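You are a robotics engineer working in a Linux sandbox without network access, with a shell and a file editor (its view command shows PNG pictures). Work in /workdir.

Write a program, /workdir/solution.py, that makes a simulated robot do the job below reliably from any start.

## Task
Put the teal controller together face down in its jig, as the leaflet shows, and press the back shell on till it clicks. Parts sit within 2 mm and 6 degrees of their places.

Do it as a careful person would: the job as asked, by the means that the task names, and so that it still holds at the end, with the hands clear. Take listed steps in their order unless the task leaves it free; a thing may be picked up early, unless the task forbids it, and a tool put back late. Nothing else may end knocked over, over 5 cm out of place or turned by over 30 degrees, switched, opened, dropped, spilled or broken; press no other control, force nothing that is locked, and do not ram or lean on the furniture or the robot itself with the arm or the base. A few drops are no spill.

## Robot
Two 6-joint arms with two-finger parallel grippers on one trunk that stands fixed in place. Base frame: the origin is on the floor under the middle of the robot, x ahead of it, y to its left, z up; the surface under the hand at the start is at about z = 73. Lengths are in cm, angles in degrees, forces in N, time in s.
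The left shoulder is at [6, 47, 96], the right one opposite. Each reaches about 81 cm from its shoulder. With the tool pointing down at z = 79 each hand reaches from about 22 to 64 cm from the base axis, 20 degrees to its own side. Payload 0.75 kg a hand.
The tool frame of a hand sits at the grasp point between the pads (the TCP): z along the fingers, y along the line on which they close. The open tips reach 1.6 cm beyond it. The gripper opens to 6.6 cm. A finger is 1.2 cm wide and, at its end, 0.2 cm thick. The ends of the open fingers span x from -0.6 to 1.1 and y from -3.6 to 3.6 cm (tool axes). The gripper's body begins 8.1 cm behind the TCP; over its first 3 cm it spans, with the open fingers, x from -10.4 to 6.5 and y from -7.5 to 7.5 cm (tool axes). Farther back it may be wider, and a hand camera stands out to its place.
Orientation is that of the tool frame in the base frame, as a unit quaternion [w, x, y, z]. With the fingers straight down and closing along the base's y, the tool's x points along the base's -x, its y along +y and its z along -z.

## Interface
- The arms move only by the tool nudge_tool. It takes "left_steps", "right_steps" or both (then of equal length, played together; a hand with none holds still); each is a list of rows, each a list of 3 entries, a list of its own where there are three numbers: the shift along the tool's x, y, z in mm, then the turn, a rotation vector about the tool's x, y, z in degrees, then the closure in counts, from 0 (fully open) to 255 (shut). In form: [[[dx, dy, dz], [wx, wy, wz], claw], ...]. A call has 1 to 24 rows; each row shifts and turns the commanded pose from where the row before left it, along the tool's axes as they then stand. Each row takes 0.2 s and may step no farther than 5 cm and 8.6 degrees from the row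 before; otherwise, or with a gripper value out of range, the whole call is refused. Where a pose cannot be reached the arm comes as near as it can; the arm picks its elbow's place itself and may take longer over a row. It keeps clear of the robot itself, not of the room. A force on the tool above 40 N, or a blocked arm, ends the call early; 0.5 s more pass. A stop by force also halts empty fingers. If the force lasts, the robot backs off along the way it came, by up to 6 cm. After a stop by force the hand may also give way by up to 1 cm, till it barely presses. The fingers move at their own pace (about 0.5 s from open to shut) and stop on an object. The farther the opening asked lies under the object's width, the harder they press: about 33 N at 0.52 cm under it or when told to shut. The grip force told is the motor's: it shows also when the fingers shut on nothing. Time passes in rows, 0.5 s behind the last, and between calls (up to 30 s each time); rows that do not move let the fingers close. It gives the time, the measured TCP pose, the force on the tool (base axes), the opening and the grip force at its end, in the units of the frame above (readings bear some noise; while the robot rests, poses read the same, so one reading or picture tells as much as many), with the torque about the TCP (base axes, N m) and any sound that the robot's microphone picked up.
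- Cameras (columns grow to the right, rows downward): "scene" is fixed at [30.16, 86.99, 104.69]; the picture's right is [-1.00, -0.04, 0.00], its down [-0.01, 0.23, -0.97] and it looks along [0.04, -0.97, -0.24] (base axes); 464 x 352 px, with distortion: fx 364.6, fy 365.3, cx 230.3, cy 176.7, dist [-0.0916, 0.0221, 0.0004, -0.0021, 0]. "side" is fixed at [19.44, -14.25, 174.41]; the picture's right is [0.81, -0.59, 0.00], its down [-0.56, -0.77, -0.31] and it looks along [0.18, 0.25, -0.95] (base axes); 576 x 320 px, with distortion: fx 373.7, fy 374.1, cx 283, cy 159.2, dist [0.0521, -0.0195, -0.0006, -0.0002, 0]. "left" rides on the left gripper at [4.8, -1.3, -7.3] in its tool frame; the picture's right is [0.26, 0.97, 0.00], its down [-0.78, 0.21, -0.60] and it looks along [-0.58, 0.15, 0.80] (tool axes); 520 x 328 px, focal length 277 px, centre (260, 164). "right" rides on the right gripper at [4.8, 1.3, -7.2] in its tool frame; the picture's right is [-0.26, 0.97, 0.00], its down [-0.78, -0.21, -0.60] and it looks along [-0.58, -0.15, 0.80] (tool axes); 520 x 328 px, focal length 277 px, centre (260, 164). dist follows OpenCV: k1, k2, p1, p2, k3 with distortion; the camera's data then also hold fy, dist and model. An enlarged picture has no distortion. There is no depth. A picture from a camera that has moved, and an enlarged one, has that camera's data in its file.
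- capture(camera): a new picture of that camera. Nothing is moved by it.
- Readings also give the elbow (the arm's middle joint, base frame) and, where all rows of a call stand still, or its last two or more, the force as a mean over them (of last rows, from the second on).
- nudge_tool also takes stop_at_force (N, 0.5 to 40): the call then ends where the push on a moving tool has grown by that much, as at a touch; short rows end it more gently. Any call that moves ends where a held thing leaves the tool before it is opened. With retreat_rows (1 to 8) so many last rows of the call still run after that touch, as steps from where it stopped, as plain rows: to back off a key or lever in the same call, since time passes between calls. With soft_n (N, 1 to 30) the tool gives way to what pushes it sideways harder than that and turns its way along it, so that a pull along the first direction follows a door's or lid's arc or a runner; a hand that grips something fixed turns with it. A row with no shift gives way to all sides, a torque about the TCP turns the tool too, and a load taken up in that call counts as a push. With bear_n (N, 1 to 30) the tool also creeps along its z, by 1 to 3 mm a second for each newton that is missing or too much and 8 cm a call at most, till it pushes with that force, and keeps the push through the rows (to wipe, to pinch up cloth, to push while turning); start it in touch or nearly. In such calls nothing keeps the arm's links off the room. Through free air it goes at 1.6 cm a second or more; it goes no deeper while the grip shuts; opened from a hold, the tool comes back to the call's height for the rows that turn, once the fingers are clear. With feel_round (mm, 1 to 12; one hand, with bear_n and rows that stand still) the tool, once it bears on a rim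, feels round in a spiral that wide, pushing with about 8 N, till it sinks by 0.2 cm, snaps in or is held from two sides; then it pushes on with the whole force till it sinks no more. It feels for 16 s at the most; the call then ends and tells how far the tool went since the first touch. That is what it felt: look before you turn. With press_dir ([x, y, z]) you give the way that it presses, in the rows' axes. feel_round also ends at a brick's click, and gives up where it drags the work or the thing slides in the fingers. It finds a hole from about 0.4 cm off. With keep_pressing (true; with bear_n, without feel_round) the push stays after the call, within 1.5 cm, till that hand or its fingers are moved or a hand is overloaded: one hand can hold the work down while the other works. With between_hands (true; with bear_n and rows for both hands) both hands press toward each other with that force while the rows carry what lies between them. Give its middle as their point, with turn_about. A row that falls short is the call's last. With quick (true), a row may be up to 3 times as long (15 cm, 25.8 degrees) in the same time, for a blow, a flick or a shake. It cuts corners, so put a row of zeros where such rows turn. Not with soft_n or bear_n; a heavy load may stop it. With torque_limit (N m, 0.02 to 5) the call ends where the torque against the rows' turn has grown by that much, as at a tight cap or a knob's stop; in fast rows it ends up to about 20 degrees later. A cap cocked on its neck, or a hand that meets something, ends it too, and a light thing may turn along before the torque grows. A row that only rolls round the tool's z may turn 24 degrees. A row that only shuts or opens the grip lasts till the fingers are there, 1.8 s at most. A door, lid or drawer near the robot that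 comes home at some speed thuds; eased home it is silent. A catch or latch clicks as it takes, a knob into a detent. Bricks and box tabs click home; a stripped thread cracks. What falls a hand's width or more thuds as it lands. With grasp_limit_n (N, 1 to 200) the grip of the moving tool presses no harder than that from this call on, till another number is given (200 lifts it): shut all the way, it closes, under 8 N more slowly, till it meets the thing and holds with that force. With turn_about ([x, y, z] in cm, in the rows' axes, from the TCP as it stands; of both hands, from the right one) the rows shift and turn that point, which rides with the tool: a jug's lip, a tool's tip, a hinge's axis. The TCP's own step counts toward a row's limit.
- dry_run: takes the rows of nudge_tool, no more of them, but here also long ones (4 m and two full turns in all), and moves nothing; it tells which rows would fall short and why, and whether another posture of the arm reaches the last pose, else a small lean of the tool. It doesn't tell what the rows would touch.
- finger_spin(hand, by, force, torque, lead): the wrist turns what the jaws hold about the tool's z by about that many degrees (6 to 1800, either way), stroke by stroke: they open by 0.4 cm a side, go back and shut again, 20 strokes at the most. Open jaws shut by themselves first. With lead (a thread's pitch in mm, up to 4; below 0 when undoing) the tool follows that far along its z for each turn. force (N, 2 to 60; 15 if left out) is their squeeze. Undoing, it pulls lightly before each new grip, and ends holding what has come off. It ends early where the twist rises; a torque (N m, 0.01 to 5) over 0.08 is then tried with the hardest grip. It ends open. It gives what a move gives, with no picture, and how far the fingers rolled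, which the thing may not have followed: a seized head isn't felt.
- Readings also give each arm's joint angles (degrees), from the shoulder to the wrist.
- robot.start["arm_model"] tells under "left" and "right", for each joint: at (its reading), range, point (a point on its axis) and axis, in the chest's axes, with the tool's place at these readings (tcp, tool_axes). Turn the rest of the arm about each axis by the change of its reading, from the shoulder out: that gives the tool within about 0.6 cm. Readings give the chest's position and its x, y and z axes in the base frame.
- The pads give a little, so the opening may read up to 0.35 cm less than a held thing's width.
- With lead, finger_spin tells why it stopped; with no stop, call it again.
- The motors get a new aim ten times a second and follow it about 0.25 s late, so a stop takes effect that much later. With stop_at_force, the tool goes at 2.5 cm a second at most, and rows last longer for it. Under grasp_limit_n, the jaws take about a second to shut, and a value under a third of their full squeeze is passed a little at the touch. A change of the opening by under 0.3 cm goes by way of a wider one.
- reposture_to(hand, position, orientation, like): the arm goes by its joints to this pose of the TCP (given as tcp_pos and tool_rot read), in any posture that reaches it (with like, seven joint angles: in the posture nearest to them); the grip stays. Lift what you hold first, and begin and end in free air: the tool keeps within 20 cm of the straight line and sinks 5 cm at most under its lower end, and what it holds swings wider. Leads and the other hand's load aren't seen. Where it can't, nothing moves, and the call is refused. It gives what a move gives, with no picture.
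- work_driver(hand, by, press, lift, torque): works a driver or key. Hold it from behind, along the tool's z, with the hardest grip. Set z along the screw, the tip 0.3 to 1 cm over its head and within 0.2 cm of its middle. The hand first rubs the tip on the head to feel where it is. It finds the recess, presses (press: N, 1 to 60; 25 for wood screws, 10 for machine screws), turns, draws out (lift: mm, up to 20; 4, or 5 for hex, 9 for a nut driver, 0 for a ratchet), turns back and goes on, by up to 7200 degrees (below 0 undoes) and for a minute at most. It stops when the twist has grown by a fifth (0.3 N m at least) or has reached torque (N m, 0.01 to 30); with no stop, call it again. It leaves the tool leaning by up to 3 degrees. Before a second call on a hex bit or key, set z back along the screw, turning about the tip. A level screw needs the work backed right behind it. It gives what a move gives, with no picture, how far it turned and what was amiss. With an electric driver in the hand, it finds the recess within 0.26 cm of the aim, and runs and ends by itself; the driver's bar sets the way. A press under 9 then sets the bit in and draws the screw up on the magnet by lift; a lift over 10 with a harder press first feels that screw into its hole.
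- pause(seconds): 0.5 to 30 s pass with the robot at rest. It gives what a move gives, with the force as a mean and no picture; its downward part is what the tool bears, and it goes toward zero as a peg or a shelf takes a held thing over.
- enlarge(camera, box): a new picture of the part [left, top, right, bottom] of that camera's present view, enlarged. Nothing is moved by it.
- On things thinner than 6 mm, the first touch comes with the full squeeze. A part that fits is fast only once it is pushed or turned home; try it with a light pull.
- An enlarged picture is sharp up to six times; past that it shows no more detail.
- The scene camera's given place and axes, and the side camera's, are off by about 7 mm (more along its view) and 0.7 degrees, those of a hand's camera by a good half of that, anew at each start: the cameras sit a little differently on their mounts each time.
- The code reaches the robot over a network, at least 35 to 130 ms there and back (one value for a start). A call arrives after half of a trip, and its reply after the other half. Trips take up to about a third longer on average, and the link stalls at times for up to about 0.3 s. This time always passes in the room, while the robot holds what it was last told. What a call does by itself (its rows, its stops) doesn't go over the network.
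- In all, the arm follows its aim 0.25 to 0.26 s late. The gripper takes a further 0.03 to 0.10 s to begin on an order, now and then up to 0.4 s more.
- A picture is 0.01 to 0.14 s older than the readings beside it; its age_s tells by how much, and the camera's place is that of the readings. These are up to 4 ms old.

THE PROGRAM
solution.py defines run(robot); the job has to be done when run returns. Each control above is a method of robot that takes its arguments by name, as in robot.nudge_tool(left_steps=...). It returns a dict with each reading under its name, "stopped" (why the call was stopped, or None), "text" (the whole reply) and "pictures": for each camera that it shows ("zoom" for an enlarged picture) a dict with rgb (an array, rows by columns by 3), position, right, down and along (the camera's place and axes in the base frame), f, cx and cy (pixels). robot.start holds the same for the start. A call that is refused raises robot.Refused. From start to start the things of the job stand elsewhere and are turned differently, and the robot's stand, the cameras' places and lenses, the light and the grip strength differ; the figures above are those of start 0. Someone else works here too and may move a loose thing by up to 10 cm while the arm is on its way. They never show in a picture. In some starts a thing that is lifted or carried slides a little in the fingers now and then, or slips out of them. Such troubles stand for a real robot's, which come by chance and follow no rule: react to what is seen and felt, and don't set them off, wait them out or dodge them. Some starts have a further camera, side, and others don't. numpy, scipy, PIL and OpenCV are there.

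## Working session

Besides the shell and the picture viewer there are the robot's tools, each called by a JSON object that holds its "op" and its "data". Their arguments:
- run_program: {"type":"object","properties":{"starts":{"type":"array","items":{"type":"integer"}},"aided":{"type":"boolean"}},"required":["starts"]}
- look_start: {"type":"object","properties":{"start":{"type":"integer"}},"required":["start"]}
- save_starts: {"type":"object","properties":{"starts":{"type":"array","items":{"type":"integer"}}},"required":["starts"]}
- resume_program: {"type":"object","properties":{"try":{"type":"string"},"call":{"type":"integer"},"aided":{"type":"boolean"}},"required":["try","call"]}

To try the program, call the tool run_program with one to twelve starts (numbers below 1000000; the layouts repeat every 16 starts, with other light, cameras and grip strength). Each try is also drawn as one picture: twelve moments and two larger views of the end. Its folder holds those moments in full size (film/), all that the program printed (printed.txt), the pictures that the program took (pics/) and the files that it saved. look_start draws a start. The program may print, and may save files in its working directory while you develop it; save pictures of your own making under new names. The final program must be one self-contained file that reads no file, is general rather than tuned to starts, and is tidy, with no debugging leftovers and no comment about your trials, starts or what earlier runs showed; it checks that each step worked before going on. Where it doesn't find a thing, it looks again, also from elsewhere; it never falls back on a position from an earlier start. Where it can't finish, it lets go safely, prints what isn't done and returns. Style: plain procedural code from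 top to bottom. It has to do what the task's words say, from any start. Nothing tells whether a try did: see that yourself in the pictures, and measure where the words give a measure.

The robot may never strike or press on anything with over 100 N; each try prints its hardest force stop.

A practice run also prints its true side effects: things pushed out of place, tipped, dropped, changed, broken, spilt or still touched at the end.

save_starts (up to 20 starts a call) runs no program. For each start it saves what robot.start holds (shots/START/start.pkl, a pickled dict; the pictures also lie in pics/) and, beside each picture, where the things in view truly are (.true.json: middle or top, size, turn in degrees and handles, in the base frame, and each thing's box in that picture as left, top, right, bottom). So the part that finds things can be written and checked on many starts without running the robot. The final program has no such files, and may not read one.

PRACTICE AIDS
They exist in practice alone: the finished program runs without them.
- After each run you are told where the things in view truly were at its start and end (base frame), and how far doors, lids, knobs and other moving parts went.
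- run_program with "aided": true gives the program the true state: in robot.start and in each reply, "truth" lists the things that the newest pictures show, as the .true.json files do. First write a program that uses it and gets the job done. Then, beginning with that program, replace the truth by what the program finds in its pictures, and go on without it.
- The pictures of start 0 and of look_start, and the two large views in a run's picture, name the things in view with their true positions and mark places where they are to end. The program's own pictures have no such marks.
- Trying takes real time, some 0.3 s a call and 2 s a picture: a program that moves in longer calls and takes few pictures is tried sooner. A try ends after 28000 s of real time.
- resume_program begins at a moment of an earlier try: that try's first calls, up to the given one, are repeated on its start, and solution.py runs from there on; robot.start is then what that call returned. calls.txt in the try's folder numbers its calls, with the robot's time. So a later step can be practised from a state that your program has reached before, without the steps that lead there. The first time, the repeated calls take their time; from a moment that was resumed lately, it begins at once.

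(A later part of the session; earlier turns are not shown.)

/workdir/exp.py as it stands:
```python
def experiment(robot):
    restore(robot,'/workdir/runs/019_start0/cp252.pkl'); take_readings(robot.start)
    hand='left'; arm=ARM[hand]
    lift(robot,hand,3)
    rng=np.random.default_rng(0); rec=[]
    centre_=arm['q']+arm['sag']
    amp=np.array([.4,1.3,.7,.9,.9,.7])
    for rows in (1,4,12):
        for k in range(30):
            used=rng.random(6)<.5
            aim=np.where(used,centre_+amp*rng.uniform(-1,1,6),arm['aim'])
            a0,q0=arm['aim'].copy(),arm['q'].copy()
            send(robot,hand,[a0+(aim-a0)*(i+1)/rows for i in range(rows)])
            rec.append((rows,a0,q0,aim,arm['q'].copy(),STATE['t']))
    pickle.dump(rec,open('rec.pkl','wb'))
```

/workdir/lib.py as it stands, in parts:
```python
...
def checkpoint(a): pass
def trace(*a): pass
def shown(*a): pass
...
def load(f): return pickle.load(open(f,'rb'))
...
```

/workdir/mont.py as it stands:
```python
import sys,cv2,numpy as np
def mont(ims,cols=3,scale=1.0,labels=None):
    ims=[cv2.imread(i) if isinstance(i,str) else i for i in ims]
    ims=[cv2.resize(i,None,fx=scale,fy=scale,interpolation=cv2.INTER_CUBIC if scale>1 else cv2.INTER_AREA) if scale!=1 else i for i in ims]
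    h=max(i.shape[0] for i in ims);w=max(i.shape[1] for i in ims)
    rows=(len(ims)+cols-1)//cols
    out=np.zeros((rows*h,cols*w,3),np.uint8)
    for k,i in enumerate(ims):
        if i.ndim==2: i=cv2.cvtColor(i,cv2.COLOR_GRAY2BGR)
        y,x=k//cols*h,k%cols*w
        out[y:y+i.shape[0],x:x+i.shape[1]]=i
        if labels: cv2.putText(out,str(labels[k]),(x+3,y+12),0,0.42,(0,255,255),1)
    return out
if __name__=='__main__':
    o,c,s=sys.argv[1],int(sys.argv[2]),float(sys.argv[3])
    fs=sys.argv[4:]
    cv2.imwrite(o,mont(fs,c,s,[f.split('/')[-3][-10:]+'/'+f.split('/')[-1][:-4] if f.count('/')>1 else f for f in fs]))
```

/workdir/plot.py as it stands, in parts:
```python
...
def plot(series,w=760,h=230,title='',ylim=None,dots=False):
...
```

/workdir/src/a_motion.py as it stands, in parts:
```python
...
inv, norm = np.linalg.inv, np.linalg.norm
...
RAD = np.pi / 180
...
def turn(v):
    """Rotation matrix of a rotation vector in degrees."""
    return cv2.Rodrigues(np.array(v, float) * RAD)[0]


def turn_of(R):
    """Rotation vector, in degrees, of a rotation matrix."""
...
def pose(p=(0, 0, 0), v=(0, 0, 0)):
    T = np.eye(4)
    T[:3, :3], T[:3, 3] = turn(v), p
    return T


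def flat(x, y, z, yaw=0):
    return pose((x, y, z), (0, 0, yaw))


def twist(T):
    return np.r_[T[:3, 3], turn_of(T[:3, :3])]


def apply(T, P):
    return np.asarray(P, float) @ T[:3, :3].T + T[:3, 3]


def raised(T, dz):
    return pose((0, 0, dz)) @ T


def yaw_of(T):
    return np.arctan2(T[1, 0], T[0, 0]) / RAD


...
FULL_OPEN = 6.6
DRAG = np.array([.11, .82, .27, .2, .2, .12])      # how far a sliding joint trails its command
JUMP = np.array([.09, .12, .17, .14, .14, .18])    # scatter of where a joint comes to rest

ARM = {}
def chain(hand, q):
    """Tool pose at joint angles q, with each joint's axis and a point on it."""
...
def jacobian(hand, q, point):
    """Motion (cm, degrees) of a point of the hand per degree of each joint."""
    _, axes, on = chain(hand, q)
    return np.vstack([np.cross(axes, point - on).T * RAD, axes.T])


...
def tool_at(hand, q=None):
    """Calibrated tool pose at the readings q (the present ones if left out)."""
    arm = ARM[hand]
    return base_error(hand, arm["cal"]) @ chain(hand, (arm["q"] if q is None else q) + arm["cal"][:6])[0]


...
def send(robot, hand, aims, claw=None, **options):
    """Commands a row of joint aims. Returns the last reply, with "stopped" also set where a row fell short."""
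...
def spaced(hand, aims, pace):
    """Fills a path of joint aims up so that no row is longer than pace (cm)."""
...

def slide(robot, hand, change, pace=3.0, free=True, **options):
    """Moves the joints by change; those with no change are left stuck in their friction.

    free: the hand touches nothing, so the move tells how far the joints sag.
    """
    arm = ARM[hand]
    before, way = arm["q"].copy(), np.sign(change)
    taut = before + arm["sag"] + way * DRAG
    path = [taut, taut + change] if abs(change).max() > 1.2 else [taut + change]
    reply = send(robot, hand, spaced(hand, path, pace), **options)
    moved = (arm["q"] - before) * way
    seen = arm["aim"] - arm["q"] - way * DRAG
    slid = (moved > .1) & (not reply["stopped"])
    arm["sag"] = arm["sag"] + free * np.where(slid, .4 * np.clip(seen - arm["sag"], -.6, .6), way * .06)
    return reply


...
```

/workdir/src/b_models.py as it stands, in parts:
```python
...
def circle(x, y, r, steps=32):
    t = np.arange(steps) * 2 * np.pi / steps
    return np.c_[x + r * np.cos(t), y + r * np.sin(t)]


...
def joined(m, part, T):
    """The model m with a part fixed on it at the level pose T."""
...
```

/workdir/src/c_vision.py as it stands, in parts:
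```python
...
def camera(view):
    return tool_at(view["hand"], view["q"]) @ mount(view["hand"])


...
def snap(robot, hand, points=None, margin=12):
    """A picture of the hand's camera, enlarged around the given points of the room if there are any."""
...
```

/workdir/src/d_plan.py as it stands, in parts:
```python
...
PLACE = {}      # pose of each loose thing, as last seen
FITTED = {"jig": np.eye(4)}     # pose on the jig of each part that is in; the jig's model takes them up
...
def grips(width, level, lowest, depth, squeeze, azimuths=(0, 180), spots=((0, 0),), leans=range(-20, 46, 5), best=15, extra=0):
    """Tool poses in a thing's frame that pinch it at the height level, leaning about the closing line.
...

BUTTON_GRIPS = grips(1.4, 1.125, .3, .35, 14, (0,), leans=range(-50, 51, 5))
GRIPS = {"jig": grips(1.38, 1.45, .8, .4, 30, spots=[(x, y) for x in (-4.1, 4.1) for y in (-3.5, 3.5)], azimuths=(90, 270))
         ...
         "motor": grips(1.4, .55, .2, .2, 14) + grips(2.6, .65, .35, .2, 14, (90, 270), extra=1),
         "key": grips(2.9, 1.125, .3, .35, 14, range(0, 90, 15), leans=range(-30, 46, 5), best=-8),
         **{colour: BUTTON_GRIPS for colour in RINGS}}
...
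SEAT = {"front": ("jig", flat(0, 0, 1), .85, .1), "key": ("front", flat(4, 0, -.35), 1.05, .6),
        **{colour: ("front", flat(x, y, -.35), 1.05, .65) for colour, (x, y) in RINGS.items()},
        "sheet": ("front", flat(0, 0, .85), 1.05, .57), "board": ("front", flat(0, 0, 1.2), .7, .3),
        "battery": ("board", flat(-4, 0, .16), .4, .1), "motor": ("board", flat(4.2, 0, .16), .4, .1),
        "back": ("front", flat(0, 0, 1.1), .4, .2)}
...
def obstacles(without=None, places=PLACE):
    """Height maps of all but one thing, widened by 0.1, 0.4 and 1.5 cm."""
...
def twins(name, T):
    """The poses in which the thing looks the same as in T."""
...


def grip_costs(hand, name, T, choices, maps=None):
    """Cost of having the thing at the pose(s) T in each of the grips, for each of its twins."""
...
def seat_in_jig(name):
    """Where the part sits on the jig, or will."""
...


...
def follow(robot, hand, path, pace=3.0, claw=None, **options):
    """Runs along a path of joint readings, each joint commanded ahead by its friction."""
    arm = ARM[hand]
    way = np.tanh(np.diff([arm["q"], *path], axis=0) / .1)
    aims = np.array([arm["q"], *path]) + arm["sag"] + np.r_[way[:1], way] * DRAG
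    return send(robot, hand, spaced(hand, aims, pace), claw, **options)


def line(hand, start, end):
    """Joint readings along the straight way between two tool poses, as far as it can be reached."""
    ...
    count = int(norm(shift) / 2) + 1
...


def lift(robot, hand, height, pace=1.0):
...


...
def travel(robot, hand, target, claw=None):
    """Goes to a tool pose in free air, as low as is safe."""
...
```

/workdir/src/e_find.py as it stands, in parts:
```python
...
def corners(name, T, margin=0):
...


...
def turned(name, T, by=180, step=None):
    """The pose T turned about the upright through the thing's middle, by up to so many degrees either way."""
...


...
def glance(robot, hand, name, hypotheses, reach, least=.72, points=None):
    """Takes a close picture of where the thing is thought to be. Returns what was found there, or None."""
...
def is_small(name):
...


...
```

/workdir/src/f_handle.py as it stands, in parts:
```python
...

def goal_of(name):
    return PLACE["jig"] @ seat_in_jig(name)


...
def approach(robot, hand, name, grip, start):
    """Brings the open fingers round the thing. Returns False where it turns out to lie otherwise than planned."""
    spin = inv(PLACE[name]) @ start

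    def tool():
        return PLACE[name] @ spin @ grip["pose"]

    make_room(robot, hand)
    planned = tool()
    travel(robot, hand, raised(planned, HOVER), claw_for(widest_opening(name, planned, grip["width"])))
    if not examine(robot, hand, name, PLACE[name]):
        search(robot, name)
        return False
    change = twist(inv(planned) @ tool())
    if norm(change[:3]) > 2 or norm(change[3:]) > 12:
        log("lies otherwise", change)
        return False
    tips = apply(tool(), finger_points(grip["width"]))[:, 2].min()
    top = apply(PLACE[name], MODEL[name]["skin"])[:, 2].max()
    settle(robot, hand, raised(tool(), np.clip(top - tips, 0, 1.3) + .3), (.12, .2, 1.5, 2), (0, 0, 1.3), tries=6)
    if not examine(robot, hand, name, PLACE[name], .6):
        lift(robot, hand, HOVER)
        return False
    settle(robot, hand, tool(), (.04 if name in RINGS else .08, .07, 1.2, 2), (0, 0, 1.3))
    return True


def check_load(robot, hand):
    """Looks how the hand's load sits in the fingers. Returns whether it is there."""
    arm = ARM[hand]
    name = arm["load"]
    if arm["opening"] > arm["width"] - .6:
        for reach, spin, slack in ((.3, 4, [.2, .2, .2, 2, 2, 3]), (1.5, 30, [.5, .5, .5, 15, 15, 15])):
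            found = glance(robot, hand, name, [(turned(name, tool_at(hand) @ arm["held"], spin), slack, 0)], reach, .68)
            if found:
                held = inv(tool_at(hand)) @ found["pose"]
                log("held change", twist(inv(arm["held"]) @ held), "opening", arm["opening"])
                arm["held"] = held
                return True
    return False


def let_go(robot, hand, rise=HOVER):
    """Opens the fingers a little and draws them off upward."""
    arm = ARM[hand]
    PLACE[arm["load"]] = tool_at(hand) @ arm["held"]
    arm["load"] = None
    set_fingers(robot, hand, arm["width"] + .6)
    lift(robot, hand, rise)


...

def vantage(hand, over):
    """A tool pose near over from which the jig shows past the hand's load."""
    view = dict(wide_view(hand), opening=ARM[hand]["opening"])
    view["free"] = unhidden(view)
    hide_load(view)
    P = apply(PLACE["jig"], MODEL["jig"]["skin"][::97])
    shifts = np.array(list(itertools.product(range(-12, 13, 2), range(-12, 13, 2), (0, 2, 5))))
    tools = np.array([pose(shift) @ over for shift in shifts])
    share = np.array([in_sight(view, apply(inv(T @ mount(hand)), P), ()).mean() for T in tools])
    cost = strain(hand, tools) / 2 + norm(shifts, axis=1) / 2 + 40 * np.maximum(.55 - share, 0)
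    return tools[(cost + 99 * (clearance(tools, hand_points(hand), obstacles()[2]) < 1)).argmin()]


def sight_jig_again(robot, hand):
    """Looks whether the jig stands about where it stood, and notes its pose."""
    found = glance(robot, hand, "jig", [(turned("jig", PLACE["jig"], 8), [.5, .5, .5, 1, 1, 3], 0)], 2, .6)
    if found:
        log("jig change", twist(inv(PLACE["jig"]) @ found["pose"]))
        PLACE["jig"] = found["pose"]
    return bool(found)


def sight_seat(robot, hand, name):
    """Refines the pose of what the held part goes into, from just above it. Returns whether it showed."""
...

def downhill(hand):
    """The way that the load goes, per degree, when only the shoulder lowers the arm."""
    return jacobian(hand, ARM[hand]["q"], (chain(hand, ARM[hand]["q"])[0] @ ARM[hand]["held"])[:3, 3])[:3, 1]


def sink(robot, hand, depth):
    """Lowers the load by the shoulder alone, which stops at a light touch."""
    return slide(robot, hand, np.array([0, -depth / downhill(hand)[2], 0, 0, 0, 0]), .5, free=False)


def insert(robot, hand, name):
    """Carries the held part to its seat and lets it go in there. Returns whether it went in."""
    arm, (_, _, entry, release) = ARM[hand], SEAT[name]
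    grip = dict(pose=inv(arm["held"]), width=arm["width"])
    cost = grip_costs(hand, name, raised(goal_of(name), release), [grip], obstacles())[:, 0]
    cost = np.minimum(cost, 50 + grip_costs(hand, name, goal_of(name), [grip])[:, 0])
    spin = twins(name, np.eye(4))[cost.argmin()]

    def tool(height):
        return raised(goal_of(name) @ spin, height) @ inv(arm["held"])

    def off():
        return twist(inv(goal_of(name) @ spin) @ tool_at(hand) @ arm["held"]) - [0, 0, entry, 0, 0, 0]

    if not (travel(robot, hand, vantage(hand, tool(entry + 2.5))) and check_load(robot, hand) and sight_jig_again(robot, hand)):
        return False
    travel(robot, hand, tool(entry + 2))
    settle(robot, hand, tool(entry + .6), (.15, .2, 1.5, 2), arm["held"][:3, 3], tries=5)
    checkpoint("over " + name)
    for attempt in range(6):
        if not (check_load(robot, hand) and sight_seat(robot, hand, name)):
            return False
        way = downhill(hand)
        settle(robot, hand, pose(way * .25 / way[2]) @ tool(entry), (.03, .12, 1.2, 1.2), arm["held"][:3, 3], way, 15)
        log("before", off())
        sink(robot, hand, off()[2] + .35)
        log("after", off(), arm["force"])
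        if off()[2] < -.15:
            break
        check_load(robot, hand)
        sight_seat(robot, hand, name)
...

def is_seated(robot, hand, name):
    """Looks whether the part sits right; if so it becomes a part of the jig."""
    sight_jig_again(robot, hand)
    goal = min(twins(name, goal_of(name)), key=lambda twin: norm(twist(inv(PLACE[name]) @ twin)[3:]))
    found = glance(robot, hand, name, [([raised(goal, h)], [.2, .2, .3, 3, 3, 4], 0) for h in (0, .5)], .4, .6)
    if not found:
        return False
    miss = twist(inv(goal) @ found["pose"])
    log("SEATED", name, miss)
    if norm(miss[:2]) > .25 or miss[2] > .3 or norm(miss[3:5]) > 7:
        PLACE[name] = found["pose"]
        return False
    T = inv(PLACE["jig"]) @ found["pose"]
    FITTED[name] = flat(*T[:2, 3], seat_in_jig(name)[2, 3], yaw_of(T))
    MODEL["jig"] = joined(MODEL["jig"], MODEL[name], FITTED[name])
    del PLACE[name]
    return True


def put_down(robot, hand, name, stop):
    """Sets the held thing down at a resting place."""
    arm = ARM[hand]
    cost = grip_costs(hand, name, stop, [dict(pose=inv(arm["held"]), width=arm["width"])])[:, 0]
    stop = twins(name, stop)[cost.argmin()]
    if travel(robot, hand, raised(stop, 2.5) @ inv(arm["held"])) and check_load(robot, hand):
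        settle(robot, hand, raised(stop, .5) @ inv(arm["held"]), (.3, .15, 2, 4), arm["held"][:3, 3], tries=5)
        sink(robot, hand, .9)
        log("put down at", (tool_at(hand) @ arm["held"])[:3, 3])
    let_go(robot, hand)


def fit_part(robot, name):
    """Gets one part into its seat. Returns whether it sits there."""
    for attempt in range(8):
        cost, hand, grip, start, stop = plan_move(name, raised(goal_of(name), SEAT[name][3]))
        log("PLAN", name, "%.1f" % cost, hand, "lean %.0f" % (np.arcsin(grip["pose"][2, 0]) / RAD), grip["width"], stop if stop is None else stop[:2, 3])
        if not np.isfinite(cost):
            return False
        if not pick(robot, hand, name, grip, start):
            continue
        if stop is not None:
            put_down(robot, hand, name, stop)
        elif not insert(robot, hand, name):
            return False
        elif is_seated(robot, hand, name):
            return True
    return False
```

{"op": "resume_program", "data": {"try": "019_start0", "call": 252}}

```text
start 0: the program ran to its end; ended at 530 s after 91 calls; force stops 0; side effects: pad purple is still touched; picture: runs/021_start0/film.png
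truly, at the start (base frame, cm): controller jig middle [47.0, 4.0, 74.5], turned -90.0 degrees; front shell middle [44.4, 31.7, 74.5], turned 12.0 degrees; orange pad button middle [35.9, -4.3, 74.2], turned -67.0 degrees; white pad button middle [31.4, 29.3, 74.2], turned 97.0 degrees; purple pad button middle [28.7, -2.8, 74.2], turned 150.0 degrees; yellow pad button middle [34.7, 34.8, 74.2], turned -3.0 degrees; direction key middle [29.8, 6.6, 74.2], turned 160.0 degrees; rubber key sheet middle [35.5, 6.0, 74.7], turned -94.0 degrees; main board middle [52.5, -15.5, 74.8], turned -97.0 degrees; pouch battery middle [47.5, -29.1, 74.0], turned 110.0 degrees; vibration motor middle [42.6, -21.5, 74.1], turned 112.0 degrees; back shell middle [31.0, -19.7, 74.5], turned -66.0 degrees; project mat middle [43.0, 4.0, 73.7], turned -90.0 degrees; controller leaflet middle [71.7, 10.6, 86.3], turned -93.0 degrees
truly, at the end (base frame, cm): controller jig middle [47.0, 4.0, 74.5], turned -90.0 degrees; front shell middle [47.0, 4.0, 75.6], turned -90.0 degrees; orange pad button middle [35.9, -4.3, 74.2], turned -67.0 degrees; white pad button middle [31.4, 29.3, 74.2], turned 97.0 degrees; purple pad button middle [46.4, 6.7, 78.7], turned 166.0 degrees; yellow pad button middle [34.7, 34.8, 74.2], turned -3.0 degrees; direction key middle [47.0, 0.0, 74.9], turned 180.0 degrees; rubber key sheet middle [35.5, 6.0, 74.7], turned -94.0 degrees; main board middle [52.5, -15.5, 74.8], turned -97.0 degrees; pouch battery middle [47.5, -29.1, 74.0], turned 110.0 degrees; vibration motor middle [42.6, -21.5, 74.1], turned 112.0 degrees; back shell middle [31.0, -19.7, 74.5], turned -66.0 degrees; project mat middle [43.0, 4.0, 73.7], turned -90.0 degrees; controller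 leaflet middle [71.7, 10.6, 86.3], turned -93.0 degrees
```

```bash
cd /workdir; cat plot.py | head -30; cat > t10.py <<'E'
from lib import *
rec=load(sys.argv[1]+'/rec.pkl')
groups=sorted({r[0] for r in rec},key=str)
W=230; im=np.full((W*len(groups),W*6,3),255,'u1')
for gi,rows in enumerate(groups):
    R=[r for r in rec if r[0]==rows]
    for j in range(6):
        x=np.array([r[3][j]-r[2][j] for r in R]); y=np.array([r[4][j]-r[2][j] for r in R]); ch=np.array([abs(r[3][j]-r[1][j])>1e-6 for r in R])
        x0=np.median([r[3][j]-r[4][j] for r in rec]); s=55
        ox,oy=j*W+W//2,gi*W+W//2
        cv2.rectangle(im,(j*W,gi*W),(j*W+W,gi*W+W),(0,0,0)); cv2.line(im,(ox-110,oy),(ox+110,oy),(200,200,200)); cv2.line(im,(ox-100,oy+100),(ox+100,oy-100),(200,200,200))
        for a,b,c in zip(x,y,ch): cv2.circle(im,(int(ox+(a-x0)*s),int(oy-b*s)),2,(0,0,255) if c else (255,0,0),-1)
        cv2.putText(im,'%s q%d'%(rows,j+1),(j*W+5,gi*W+15),0,.45,(0,0,0))
cv2.imwrite('v/a.png',im)
E
python3 t10.py runs/021_start0
```

```text
import cv2,numpy as np
COL=[(0,0,0),(0,0,255),(0,160,0),(255,0,0),(200,0,200),(0,160,200),(120,120,120)]
def plot(series,w=760,h=230,title='',ylim=None,dots=False):
    im=np.full((h,w,3),255,'u1'); series=[(np.arange(len(s)),s) if np.ndim(s)==1 else s for s in series]
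    xs=np.concatenate([s[0] for s in series]); ys=np.concatenate([s[1] for s in series]); x0,x1=xs.min(),xs.max(); y0,y1=ylim or (ys.min(),ys.max())
    X=lambda x:40+(x-x0)/(x1-x0+1e-9)*(w-50); Y=lambda y:h-15-(y-y0)/(y1-y0+1e-9)*(h-30)
    st=10**np.floor(np.log10((y1-y0)/2+1e-9)); st*=2 if (y1-y0)/st>10 else 1
    for y in np.arange(np.ceil(y0/st)*st,y1,st): cv2.line(im,(40,int(Y(y))),(w,int(Y(y))),(220,220,220)); cv2.putText(im,f'{y:.2g}',(0,int(Y(y))+4),0,.35,(0,0,0))
    for k,(x,y) in enumerate(series):
        P=np.c_[X(np.array(x)),Y(np.array(y))].astype('i4')
        if not dots: cv2.polylines(im,[P],False,COL[k%7],1,cv2.LINE_AA)
        for p in P: cv2.circle(im,tuple(int(v) for v in p),1+dots,COL[k%7],-1)
    cv2.putText(im,title+f'  x {x0:.2g}..{x1:.2g}',(45,12),0,.45,(0,0,0)); return im
```

View /workdir/v/a.png

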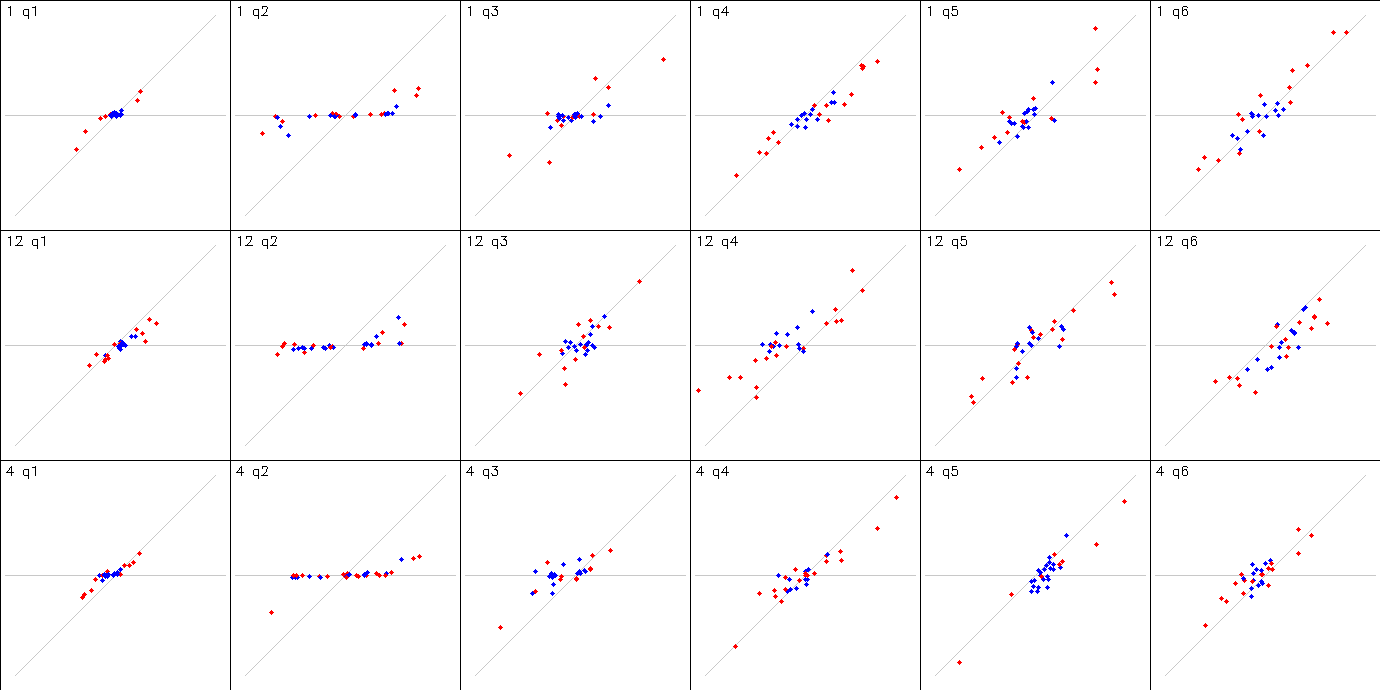

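```bash
cd /workdir; cat > t11.py <<'E'
from lib import *
from plot import plot
rec=load('runs/021_start0/rec.pkl')
A=np.array([r[3] for r in rec]);Q=np.array([r[4] for r in rec]);A0=np.array([r[1] for r in rec]);Q0=np.array([r[2] for r in rec])
R=Q-A; R-=R.mean(0); print(R.std(0)); print(np.corrcoef(R.T))
dA=A-A0; 
for j in (0,2,3,4,5):
    X=np.c_[dA,np.sign(dA[:,j]),(A-A.mean(0)),np.r_[0,R[:-1,j]],np.ones(len(A))]; c=np.linalg.lstsq(X,R[:,j],rcond=None)[0]; print(j+1,c,'res',(R[:,j]-X@c).std().round(3))
cv2.imwrite('v/a.png',np.vstack([plot([R[:,j],(A[:,j]-A[:,j].mean())*.3],1300,170,'q%d'%(j+1)) for j in (0,2,3,4,5)]))
E
python3 t11.py; head -50 m7.py | cut -c1-200
```

```text
[0.14 0.64 0.28 0.32 0.27 0.28]
[[ 1.   -0.    0.27 -0.43 -0.26  0.44]
 [-0.    1.   -0.29 -0.15  0.09  0.08]
 [ 0.27 -0.29  1.    0.06 -0.42  0.02]
 [-0.43 -0.15  0.06  1.   -0.17 -0.69]
 [-0.26  0.09 -0.42 -0.17  1.    0.11]
 [ 0.44  0.08  0.02 -0.69  0.11  1.  ]]
1 [-0.34  0.   -0.03  0.02  0.    0.01 -0.02  0.01  0.02  0.04  0.02 -0.   -0.05  0.68 -0.  ] res 0.064
3 [ 0.15  0.02 -0.11 -0.06 -0.05  0.11 -0.1  -0.11 -0.02  0.1   0.03  0.06 -0.13  0.76  0.  ] res 0.134
4 [-0.01 -0.    0.16 -0.27 -0.09  0.02 -0.07 -0.09 -0.02 -0.11  0.05  0.03 -0.05  0.7   0.  ] res 0.185
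5 [ 0.03 -0.06 -0.18  0.08 -0.12 -0.06 -0.04  0.06  0.07  0.05 -0.04 -0.02  0.2   0.38  0.  ] res 0.187
6 [ 0.08  0.04 -0.21  0.02 -0.01 -0.27  0.01 -0.   -0.01  0.17  0.09  0.05  0.12  0.43  0.  ] res 0.222
from m4 import *
np.set_printoptions(precision=3,suppress=True,linewidth=200)
M=load('v/M.pkl')
obs={(0,-1):[(0,172),(82,492),(0,310),(207,201)],(0,1):[(780,357),(566,492),(780,420),(549,271)],(120,-1):[(0,220),(193,492),(200,270),(288,219)],(120,1):[(735,353),(485,492),(605,330),(482,258)],(200
pics={(h,c,k):load(f'runs/007_start4/f_{h}_{c}{k}.pkl') for h in M for c in(0,120,200) for k in 'wz'}
def lines(x,g,s):
    x0,x1,t=x[8:11]
    L=np.array([[[x1,g+t,1.6],[x1+x[0]*4,g+t+x[1]*4,-2.4]],[[x0,g,1.6],[x0+x[2]*4,g+x[3]*4,-2.4]],[[x1,g,1.6],[x1+x[4]*4,g+x[3]*4,-2.4]],[[x0,g,1.6],[x1,g,1.6]],[[x1,g,1.6],[x1,g+t,1.6]]]); return L*[
def res(x):
    r=[]
    for (c,s),U in obs.items():
        p=pics['left',c,'w']; g=3.3*(1-c/255); L=pix(p,apply(inv(M['left']),lines(x,g,s)))
        for l,u in zip(L,U[:3]): d=l[1]-l[0]; e=np.array(u)/1.5-l[0]; r.append((d[0]*e[1]-d[1]*e[0])/np.linalg.norm(d))
        if U[3]: r+=list(pix(p,apply(inv(M['left']),[x[5],s*(g+x[6]),x[7]]))-np.array(U[3])/1.5)
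    return np.r_[r,(x[8:11]-[-.17,.84,.14])*100]
s=least_squares(res,[.3,.44,-.3,0,.3,.3,0,0,-.17,.84,.14]); print(s.x,s.fun.round(1)); x=np.r_[s.x,np.zeros(14)]
for p in pics.values(): p['img']=p['rgb'].astype('f4')
def allpts(x,key):
    h,c,k=key; g=3.3*(1-c/255)+x[23]+x[24]*(c==0); S=np.vstack([lines(x,g,s)[[0,1,3]] for s in(-1,1)]); i=np.repeat(np.arange(6),[30,30,10]*2); f=np.concatenate([(np.arange(n)+.5)/n for n in [30,30,10
    P,t=pts(S,(i,f)); e=x[11:17] if h=='left' else x[17:23]; return inv(M[h]@pose(e[:3],rv(e[3:]))),P,t
for sig in(2,1.5,1,1,1):
    tg={}
    for key,p in pics.items():
        T,P,t=allpts(x,key); a,n,w,off=match(p,T,P,t,sig); u=pix(p,apply(T,P)); w=w*((u>5)&(u<[515,323])).all(1); tg[key]=a,n,w
    def r2(x):
        o=[]
        for key,p in pics.items():
            T,P,t=allpts(x,key); a,n,w=tg[key]; o.append(((pix(p,apply(T,P))-a)*n).sum(1)*w)
        return np.r_[np.concatenate(o),x[11:23]/([.01]*3+[.05]*3+[.01]*3+[.05]*3),x[4:8]-s.x[4:8]]
    o=least_squares(r2,x,loss='soft_l1'); x=o.x; print(x,o.fun.std(),np.mean([v[2].mean() for v in tg.values()]))
```

View /workdir/v/a.png

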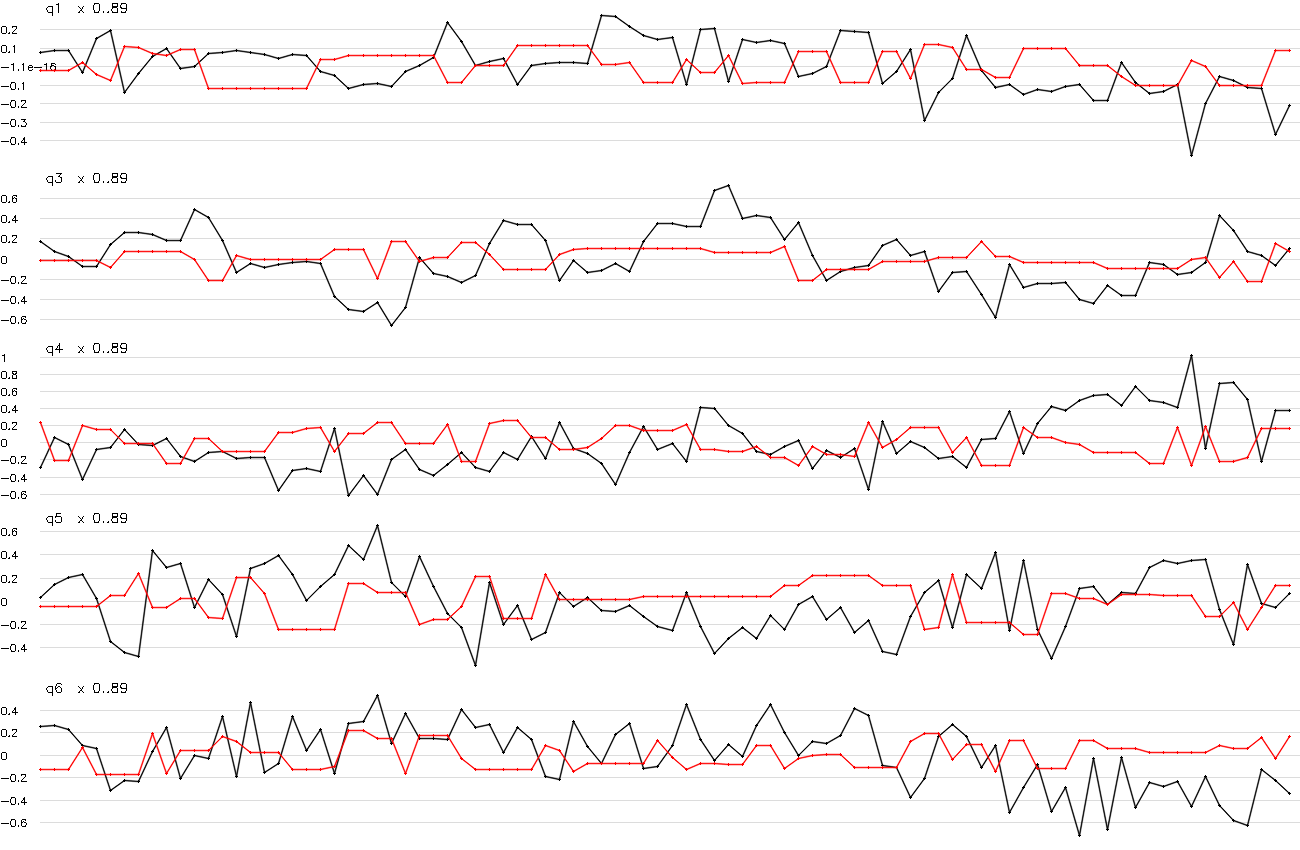

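```bash
cd /workdir; rm exp.py; python3 - <<'E'
s=open('src/a_motion.py').read()
old=s[s.index('def slide('):]
new='''def learn_sag(hand, way, gain):
    """Corrects how far the joints sag. way: how each last slid, 0 for those that stayed within their friction."""
    arm = ARM[hand]
    lag = arm["aim"] - arm["q"] - arm["sag"]
    arm["sag"] = arm["sag"] + gain * np.clip(lag - np.where(way, way * DRAG, np.clip(lag, -DRAG, DRAG)), -.8, .8)


def slide(robot, hand, change, pace=3.0, free=True):
    """Moves the joints by change; those with no change are left stuck in their friction.

    free: the hand touches nothing, so the move tells how far the joints sag.
    """
    arm = ARM[hand]
    before = arm["q"].copy()
    taut = before + arm["sag"] + np.sign(change) * DRAG
    reply = send(robot, hand, spaced(hand, [taut, taut + change] if abs(change).max() > 1.2 else [taut + change], pace))
    if free and not reply["stopped"]:
        learn_sag(hand, np.sign(arm["q"] - before) * (abs(arm["q"] - before) > .1), .35)
    return reply


def hand_jacobian(hand, point):
    """Motion of a point given in the tool's frame, per degree of each joint."""
    q = ARM[hand]["q"] + ARM[hand]["cal"][:6]
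    return jacobian(hand, q, apply(chain(hand, q)[0], point))


def settle(robot, hand, target, within, point, along=None):
    """Brings a point of the tool to where it lies in the pose target. The joints land with some scatter,
    so it tries again and again, and takes a little less care each time.

    within: the tolerances along the fingers' width, along their closing line and in height (cm), and in turn (degrees).
    along: sideways errors are reckoned from the line through the target in this direction.
    """
    W = np.eye(6)
    W[:2, :2] = turn([0, 0, 90 - np.arctan2(target[1, 1], target[0, 1]) / RAD])[:2, :2]
    if along is not None:
        W[:2, 2] = -W[:2, :2] @ along[:2] / along[2]
    W /= np.array(within)[[0, 1, 2, 3, 3, 3], None]
    creeping = along is None
    for attempt in range(20):
        T = tool_at(hand)
        miss = W @ np.r_[apply(target, point) - apply(T, point), turn_of(target[:3, :3] @ T[:3, :3].T)]
        if max(norm(miss[:2]), abs(miss[2]), norm(miss[3:])) < 1 + (attempt / 12) ** 2 and not creeping:
            log("settled", attempt, miss)
            trace(attempt > 10)
            return True
        J, options = W @ hand_jacobian(hand, point), []
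        for used in itertools.product((1,), (0, 1), (0, 1), (1,), (1,), (1,)):
            A = J * used
            change = np.linalg.solve(A.T @ A + np.eye(6) * .02, A.T @ miss)
            options.append((((miss - A @ change) ** 2).sum() + .4 * used[1] + .1 * used[2] + .02 * change @ change, change))
        change = min(options, key=lambda option: option[0])[1]
        creeping = along is None and change[1] != 0
        trace(None, "miss", miss, "q", ARM[hand]["q"], "change", change, "sag", ARM[hand]["sag"])
        if slide(robot, hand, change)["stopped"]:
            break
    log("unsettled")
    trace(True)
    return False
'''
s=s.replace(old,new)
s=s.replace('''DRAG = np.array([.11, .82, .27, .2, .2, .12])      # how far a sliding joint trails its command
JUMP = np.array([.09, .12, .17, .14, .14, .18])    # scatter of where a joint comes to rest
''','''DRAG = np.array([.09, .82, .22, .1, .1, .06])      # how far a sliding joint trails its command
''')
open('src/a_motion.py','w').write(s)

s=open('src/d_plan.py').read()
s=s.replace('''    return send(robot, hand, spaced(hand, aims, pace), claw, **options)
''','''    reply = send(robot, hand, spaced(hand, aims, pace), claw, **options)
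    if not reply["stopped"]:
        learn_sag(hand, way[-1].round(), .7)
    return reply
''')
s=s.replace('''grips(1.4, 1.125, .3, .35, 14, (0,), leans=range(-50, 51, 5))''','''grips(1.4, 1.125, .3, .25, 25, (0,), leans=range(-50, 51, 5), best=0)''')
s=s.replace('''grips(2.9, 1.125, .3, .35, 14, range''','''grips(2.9, 1.125, .3, .28, 25, range''')
open('src/d_plan.py','w').write(s)

s=open('src/f_handle.py').read()
s=s.replace('''(.12, .2, 1.5, 2), (0, 0, 1.3), tries=6)''','''(.3, .15, .3, 2.5), PINCH)''')
s=s.replace('''    settle(robot, hand, tool(), (.04 if name in RINGS else .08, .07, 1.2, 2), (0, 0, 1.3))
    return True''','''    return settle(robot, hand, tool(), (.12, .05 if name in RINGS else .1, .07, 2), PINCH)''')
s=s.replace('''def goal_of(name):''','''PINCH = (.33, 0, 1.35)


def goal_of(name):''')
old=s[s.index('def check_load('):s.index('def let_go(')]
new='''def check_load(robot, hand):
    """Looks how the hand's load sits in the fingers. Returns whether it is there."""
    arm = ARM[hand]
    name = arm["load"]
    if arm["opening"] < arm["width"] - .6:
        return False
    tilt = .4 if name in RINGS else 2
    T = tool_at(hand) @ arm["held"]
    found = glance(robot, hand, name, [(turned(name, T, 4), [.2, .2, .2, tilt, tilt, 3], 0)], .3, .6)
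    if not found or found["quality"] < .8:
        swung = [tool_at(hand) @ pose(PINCH, (0, angle, 0)) @ pose(-np.array(PINCH)) @ arm["held"] for angle in (0, -12, 12, -25, 25)]
        slid = glance(robot, hand, name, [(turned(name, T, 8), [.5, .5, .5, 10, 10, 10], .04) for T in swung], 1.2, .62)
        found = max(found, slid, key=lambda f: f["quality"] if f else 0)
    if found:
        held = inv(tool_at(hand, found["view"]["q"])) @ found["pose"]
        log("held change", twist(inv(arm["held"]) @ held), "opening", arm["opening"])
        arm["held"] = held
    return bool(found)


'''
s=s.replace(old,new)
s=s.replace('''def vantage(hand, over):
    """A tool pose near over from which the jig shows past the hand's load."""''','''def vantage(hand, over):
    """A tool pose near over from which the jig shows past the hand's load, and the load not against its seat."""''')
s=s.replace('''    tools = np.array([pose(shift) @ over for shift in shifts])
''','''    shifts = shifts[norm(shifts[:, :2], axis=1) > 2.5]
    tools = np.array([pose(shift) @ over for shift in shifts])
''')
old=s[s.index('def downhill('):s.index('def is_seated(')]
new='''def downhill(hand):
    """The way that the load goes, per degree, when only the shoulder lowers the arm."""
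    return hand_jacobian(hand, ARM[hand]["held"][:3, 3])[:3, 1]


def sink(robot, hand, depth):
    """Lowers the load by the shoulder alone, which stops at a light touch."""
    return slide(robot, hand, np.array([0, -depth / downhill(hand)[2], 0, 0, 0, 0]), .5, free=False)


def rub(robot, hand, shift, radius, depth):
    """Circles the load about a point that lies shift (x, y) away, bearing down lightly as if to sink by depth."""
    arm = ARM[hand]
    J = hand_jacobian(hand, arm["held"][:3, 3]) * [1, 0, 0, 1, 1, 1] * np.array([1, 1, .3, .05, .05, .1])[:, None]
    sideways = np.linalg.solve(J.T @ J + np.eye(6) * 1e-4, J.T)[:, :2]
    path = np.vstack([circle(*shift, radius, 8), circle(*shift, radius / 2, 4), shift]) @ sideways.T
    aims = arm["q"] + arm["sag"] + path + np.sign(np.diff(path, axis=0, prepend=0).round(3)) * DRAG
    return send(robot, hand, aims + [0, DRAG[1] - depth / downhill(hand)[2], 0, 0, 0, 0])


def insert(robot, hand, name):
    """Carries the held part to its seat and lets it go in there. Returns whether it went in."""
    arm, (_, _, entry, release) = ARM[hand], SEAT[name]
    grip = dict(pose=inv(arm["held"]), width=arm["width"])
    cost = grip_costs(hand, name, raised(goal_of(name), release), [grip], obstacles())[:, 0]
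    cost = np.minimum(cost, 50 + grip_costs(hand, name, goal_of(name), [grip])[:, 0])
    spin = twins(name, np.eye(4))[cost.argmin()]

    def tool(height):
        return raised(goal_of(name) @ spin, height) @ inv(arm["held"])

    def off():
        return (tool_at(hand) @ arm["held"])[:3, 3] - raised(goal_of(name), entry)[:3, 3]

    for attempt in range(3):
        if not (travel(robot, hand, vantage(hand, tool(entry + 2.5))) and check_load(robot, hand) and sight_jig_again(robot, hand)):
            return False
        travel(robot, hand, tool(entry + 2))
        settle(robot, hand, tool(entry + .6), (.2, .2, .25, 2), arm["held"][:3, 3])
        checkpoint("over " + name)
        if not sight_seat(robot, hand, name):
            return False
        way = downhill(hand)
        settle(robot, hand, pose(way * .3 / way[2]) @ tool(entry), (.07, .07, .15, 1.5 if is_small(name) else .7), arm["held"][:3, 3], way)
        log("before", off())
        sink(robot, hand, off()[2] + .4)
        log("after", off(), arm["force"])
        for radius in (.07, .12, .12, .18, .18, .25):
            if off()[2] < -.22:
                break
            rub(robot, hand, -off()[:2], radius, off()[2] + .5)
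            log("rubbed", radius, off(), arm["force"])
        sight_seat(robot, hand, name)
        log("seen at", off())
        if off()[2] < -.2:
            break
        lift(robot, hand, 2)
    else:
        return False
    if off()[2] > release - entry + .08:
        step = np.r_[0, 0, release - entry - off()[2], 0, 0, 0]
        slide(robot, hand, np.linalg.solve(hand_jacobian(hand, arm["held"][:3, 3]), step), .5, free=False)
    log("down", off(), arm["force"])
    let_go(robot, hand, 2.5)
    return True


'''
s=s.replace(old,new)
s=s.replace('''(.3, .15, 2, 4), arm["held"][:3, 3], tries=5)''','''(.4, .4, .2, 3), arm["held"][:3, 3])''')
old=s[s.index('    sight_jig_again(robot, hand)\n    goal ='):s.index('def put_down(')]
new='''    goal = min(twins(name, goal_of(name)), key=lambda twin: norm(twist(inv(PLACE[name]) @ twin)[3:]))
    whole = joined(MODEL["jig"], MODEL[name], inv(PLACE["jig"]) @ goal)
    found = glance(robot, hand, name, [([raised(goal, h)], [.2, .2, .3, 3, 3, 4], 0) for h in (0, .5)], .5, .6)
    if not found:
        return False
    view = snap(robot, hand, corners("jig", PLACE["jig"]))
    own = dict(whole, edges=whole["edges"][:-len(MODEL[name]["edges"])])
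    T, seen, share, _ = fit(view, own, inv(camera(view)) @ PLACE["jig"], [.2, .2, .1, .5, .5, 1.5], .3)
    shown(view, own, T, "under %s seen %.2f share %.2f" % (twist(inv(PLACE["jig"]) @ camera(view) @ T), seen, share))
    goal = camera(view) @ T @ inv(PLACE["jig"]) @ goal
    PLACE["jig"] = camera(view) @ T
    miss = twist(inv(goal) @ found["pose"])
    log("SEATED", name, miss)
    if norm(miss[:2]) > .25 or miss[2] > .3 or norm(miss[3:5]) > 7 and name != "back":
        PLACE[name] = found["pose"]
        return False
    T = inv(PLACE["jig"]) @ found["pose"]
    FITTED[name] = flat(*T[:2, 3], seat_in_jig(name)[2, 3], yaw_of(T))
    MODEL["jig"] = joined(MODEL["jig"], MODEL[name], FITTED[name])
    del PLACE[name]
    return True


'''
s=s.replace(old,new)
s=s.replace('''        elif is_seated(robot, hand, name):
            return True
''','''        else:
            return is_seated(robot, hand, name)
''')
open('src/f_handle.py','w').write(s)
E
cat > show.sh <<'E'
#!/bin/bash
# show.sh rundir [from-pattern] : compact log
sed -n "/${2:-surveyed}/,\$p" $1/log.txt | grep -v '^   #' | sed 's/ next.*\] yaw/ yaw/; s/ 0\.[0-9]s$//; s/ tilt(true) 0//' | tr -s ' ' | cut -c1-150
E
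chmod +x show.sh
```

```text
(no output)
```

{"op": "run_program", "data": {"starts": [0,7,15], "aided": true}}

```text
start 0: the program ran to its end; ended at 292 s after 128 calls; force stops 0; side effects: none; picture: runs/022_start0/film.png
truly, at the start (base frame, cm): controller jig middle [47.0, 4.0, 74.5], turned -90.0 degrees; front shell middle [44.4, 31.7, 74.5], turned 12.0 degrees; orange pad button middle [35.9, -4.3, 74.2], turned -67.0 degrees; white pad button middle [31.4, 29.3, 74.2], turned 97.0 degrees; purple pad button middle [28.7, -2.8, 74.2], turned 150.0 degrees; yellow pad button middle [34.7, 34.8, 74.2], turned -3.0 degrees; direction key middle [29.8, 6.6, 74.2], turned 160.0 degrees; rubber key sheet middle [35.5, 6.0, 74.7], turned -94.0 degrees; main board middle [52.5, -15.5, 74.8], turned -97.0 degrees; pouch battery middle [47.5, -29.1, 74.0], turned 110.0 degrees; vibration motor middle [42.6, -21.5, 74.1], turned 112.0 degrees; back shell middle [31.0, -19.7, 74.5], turned -66.0 degrees; project mat middle [43.0, 4.0, 73.7], turned -90.0 degrees; controller leaflet middle [71.7, 10.6, 86.3], turned -93.0 degrees
truly, at the end (base frame, cm): controller jig middle [47.0, 4.0, 74.5], turned -90.0 degrees; front shell middle [47.0, 4.0, 75.6], turned -90.0 degrees; white pad button middle [31.4, 29.3, 74.2], turned 97.0 degrees; purple pad button middle [28.7, -2.8, 74.2], turned 150.0 degrees; yellow pad button middle [34.7, 34.8, 74.2], turned -3.0 degrees; direction key middle [29.8, 6.6, 74.2], turned 160.0 degrees; rubber key sheet middle [35.5, 6.0, 74.7], turned -94.0 degrees; main board middle [52.5, -15.5, 74.8], turned -97.0 degrees; pouch battery middle [47.5, -29.1, 74.0], turned 110.0 degrees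; vibration motor middle [42.6, -21.5, 74.1], turned 112.0 degrees; back shell middle [31.0, -19.7, 74.5], turned -66.0 degrees; project mat middle [43.0, 4.0, 73.7], turned -90.0 degrees; controller leaflet middle [71.7, 10.6, 86.3], turned -93.0 degrees

start 7: the program ran to its end; ended at 375 s after 230 calls; force stops 0; side effects: none; picture: runs/022_start7/film.png
truly, at the start (base frame, cm): controller jig middle [47.0, -11.0, 74.5], turned -90.0 degrees; front shell middle [34.2, 23.2, 74.5], turned -49.0 degrees; orange pad button middle [44.0, 12.5, 74.2], turned 53.0 degrees; white pad button middle [29.5, -12.8, 74.2], turned -178.0 degrees; purple pad button middle [39.2, -17.5, 74.2], turned 168.0 degrees; yellow pad button middle [40.6, 1.4, 74.2], turned 24.0 degrees; direction key middle [32.4, 8.9, 74.2], turned 47.0 degrees; rubber key sheet middle [35.5, -9.0, 74.7], turned -94.0 degrees; main board middle [52.5, -30.5, 74.8], turned -97.0 degrees; pouch battery middle [42.9, -40.6, 74.0], turned -34.0 degrees; vibration motor middle [28.6, -31.6, 74.1], turned -152.0 degrees; back shell middle [41.3, -29.1, 74.5], turned -95.0 degrees; project mat middle [43.0, -11.0, 73.7], turned -90.0 degrees
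truly, at the end (base frame, cm): controller jig middle [47.0, -11.0, 74.5], turned -90.0 degrees; front shell middle [47.0, -11.0, 75.6], turned -90.0 degrees; orange pad button middle [47.0, -5.8, 74.9], turned 105.0 degrees; white pad button middle [29.5, -12.8, 74.2], turned -178.0 degrees; purple pad button middle [47.0, -8.3, 74.9], turned 175.0 degrees; yellow pad button middle [40.6, 1.4, 74.2], turned 24.0 degrees; direction key middle [47.0, -15.1, 74.9], turned 0.0 degrees; rubber key sheet middle [35.5, -9.0, 74.7], turned -94.0 degrees; main board middle [52.5, -30.5, 74.8], turned -97.0 degrees; pouch battery middle [42.9, -40.6, 74.0], turned -34.0 degrees; vibration motor middle [28.6, -31.6, 74.1], turned -152.0 degrees; back shell middle [41.3, -29.1, 74.5], turned -95.0 degrees; project mat middle [43.0, -11.0, 73.7], turned -90.0 degrees; controller leaflet middle [72.6, -12.1, 86.3], turned -94.0 degrees

start 15: the program ran to its end; ended at 181 s after 86 calls; force stops 0; side effects: pad front is still touched; pad front does not stay where it was left; picture: runs/022_start15/film.png
truly, at the start (base frame, cm): controller jig middle [52.0, -1.0, 74.5], turned -90.0 degrees; front shell middle [57.5, 18.0, 74.5], turned -84.0 degrees; orange pad button middle [38.1, 24.9, 74.2], turned 166.0 degrees; white pad button middle [45.6, 27.1, 74.2], turned 87.0 degrees; purple pad button middle [42.8, 10.1, 74.2], turned 100.0 degrees; yellow pad button middle [51.9, 28.1, 74.2], turned -19.0 degrees; direction key middle [31.3, -1.6, 74.0], turned -29.0 degrees; rubber key sheet middle [40.5, 1.0, 74.7], turned -94.0 degrees; main board middle [57.5, -20.5, 74.8], turned -97.0 degrees; pouch battery middle [40.3, -28.4, 74.0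], turned 107.0 degrees; vibration motor middle [38.1, -8.4, 74.1], turned -19.0 degrees; back shell middle [38.5, -17.2, 74.5], turned -161.0 degrees; project mat middle [48.0, -1.0, 73.7], turned -90.0 degrees
truly, at the end (base frame, cm): controller jig middle [52.0, -1.0, 74.5], turned -90.0 degrees; front shell middle [48.3, -6.8, 80.7], turned -89.0 degrees; orange pad button middle [38.1, 24.9, 74.2], turned 166.0 degrees; white pad button middle [45.6, 27.1, 74.2], turned 87.0 degrees; purple pad button middle [42.8, 10.1, 74.2], turned 100.0 degrees; yellow pad button middle [51.9, 28.1, 74.2], turned -19.0 degrees; direction key middle [31.3, -1.6, 74.0], turned -29.0 degrees; rubber key sheet middle [40.5, 1.0, 74.7], turned -94.0 degrees; main board middle [57.5, -20.5, 74.8], turned -97.0 degrees; pouch battery middle [40.3, -28.4, 74.0], turned 107.0 degrees; vibration motor middle [38.1, -8.4, 74.1], turned -19.0 degrees; back shell middle [38.5, -17.2, 74.5], turned -161.0 degrees; project mat middle [48.0, -1.0, 73.7], turned -90.0 degrees; controller leaflet middle [77.9, -2.2, 86.3], turned -85.0 degrees
```

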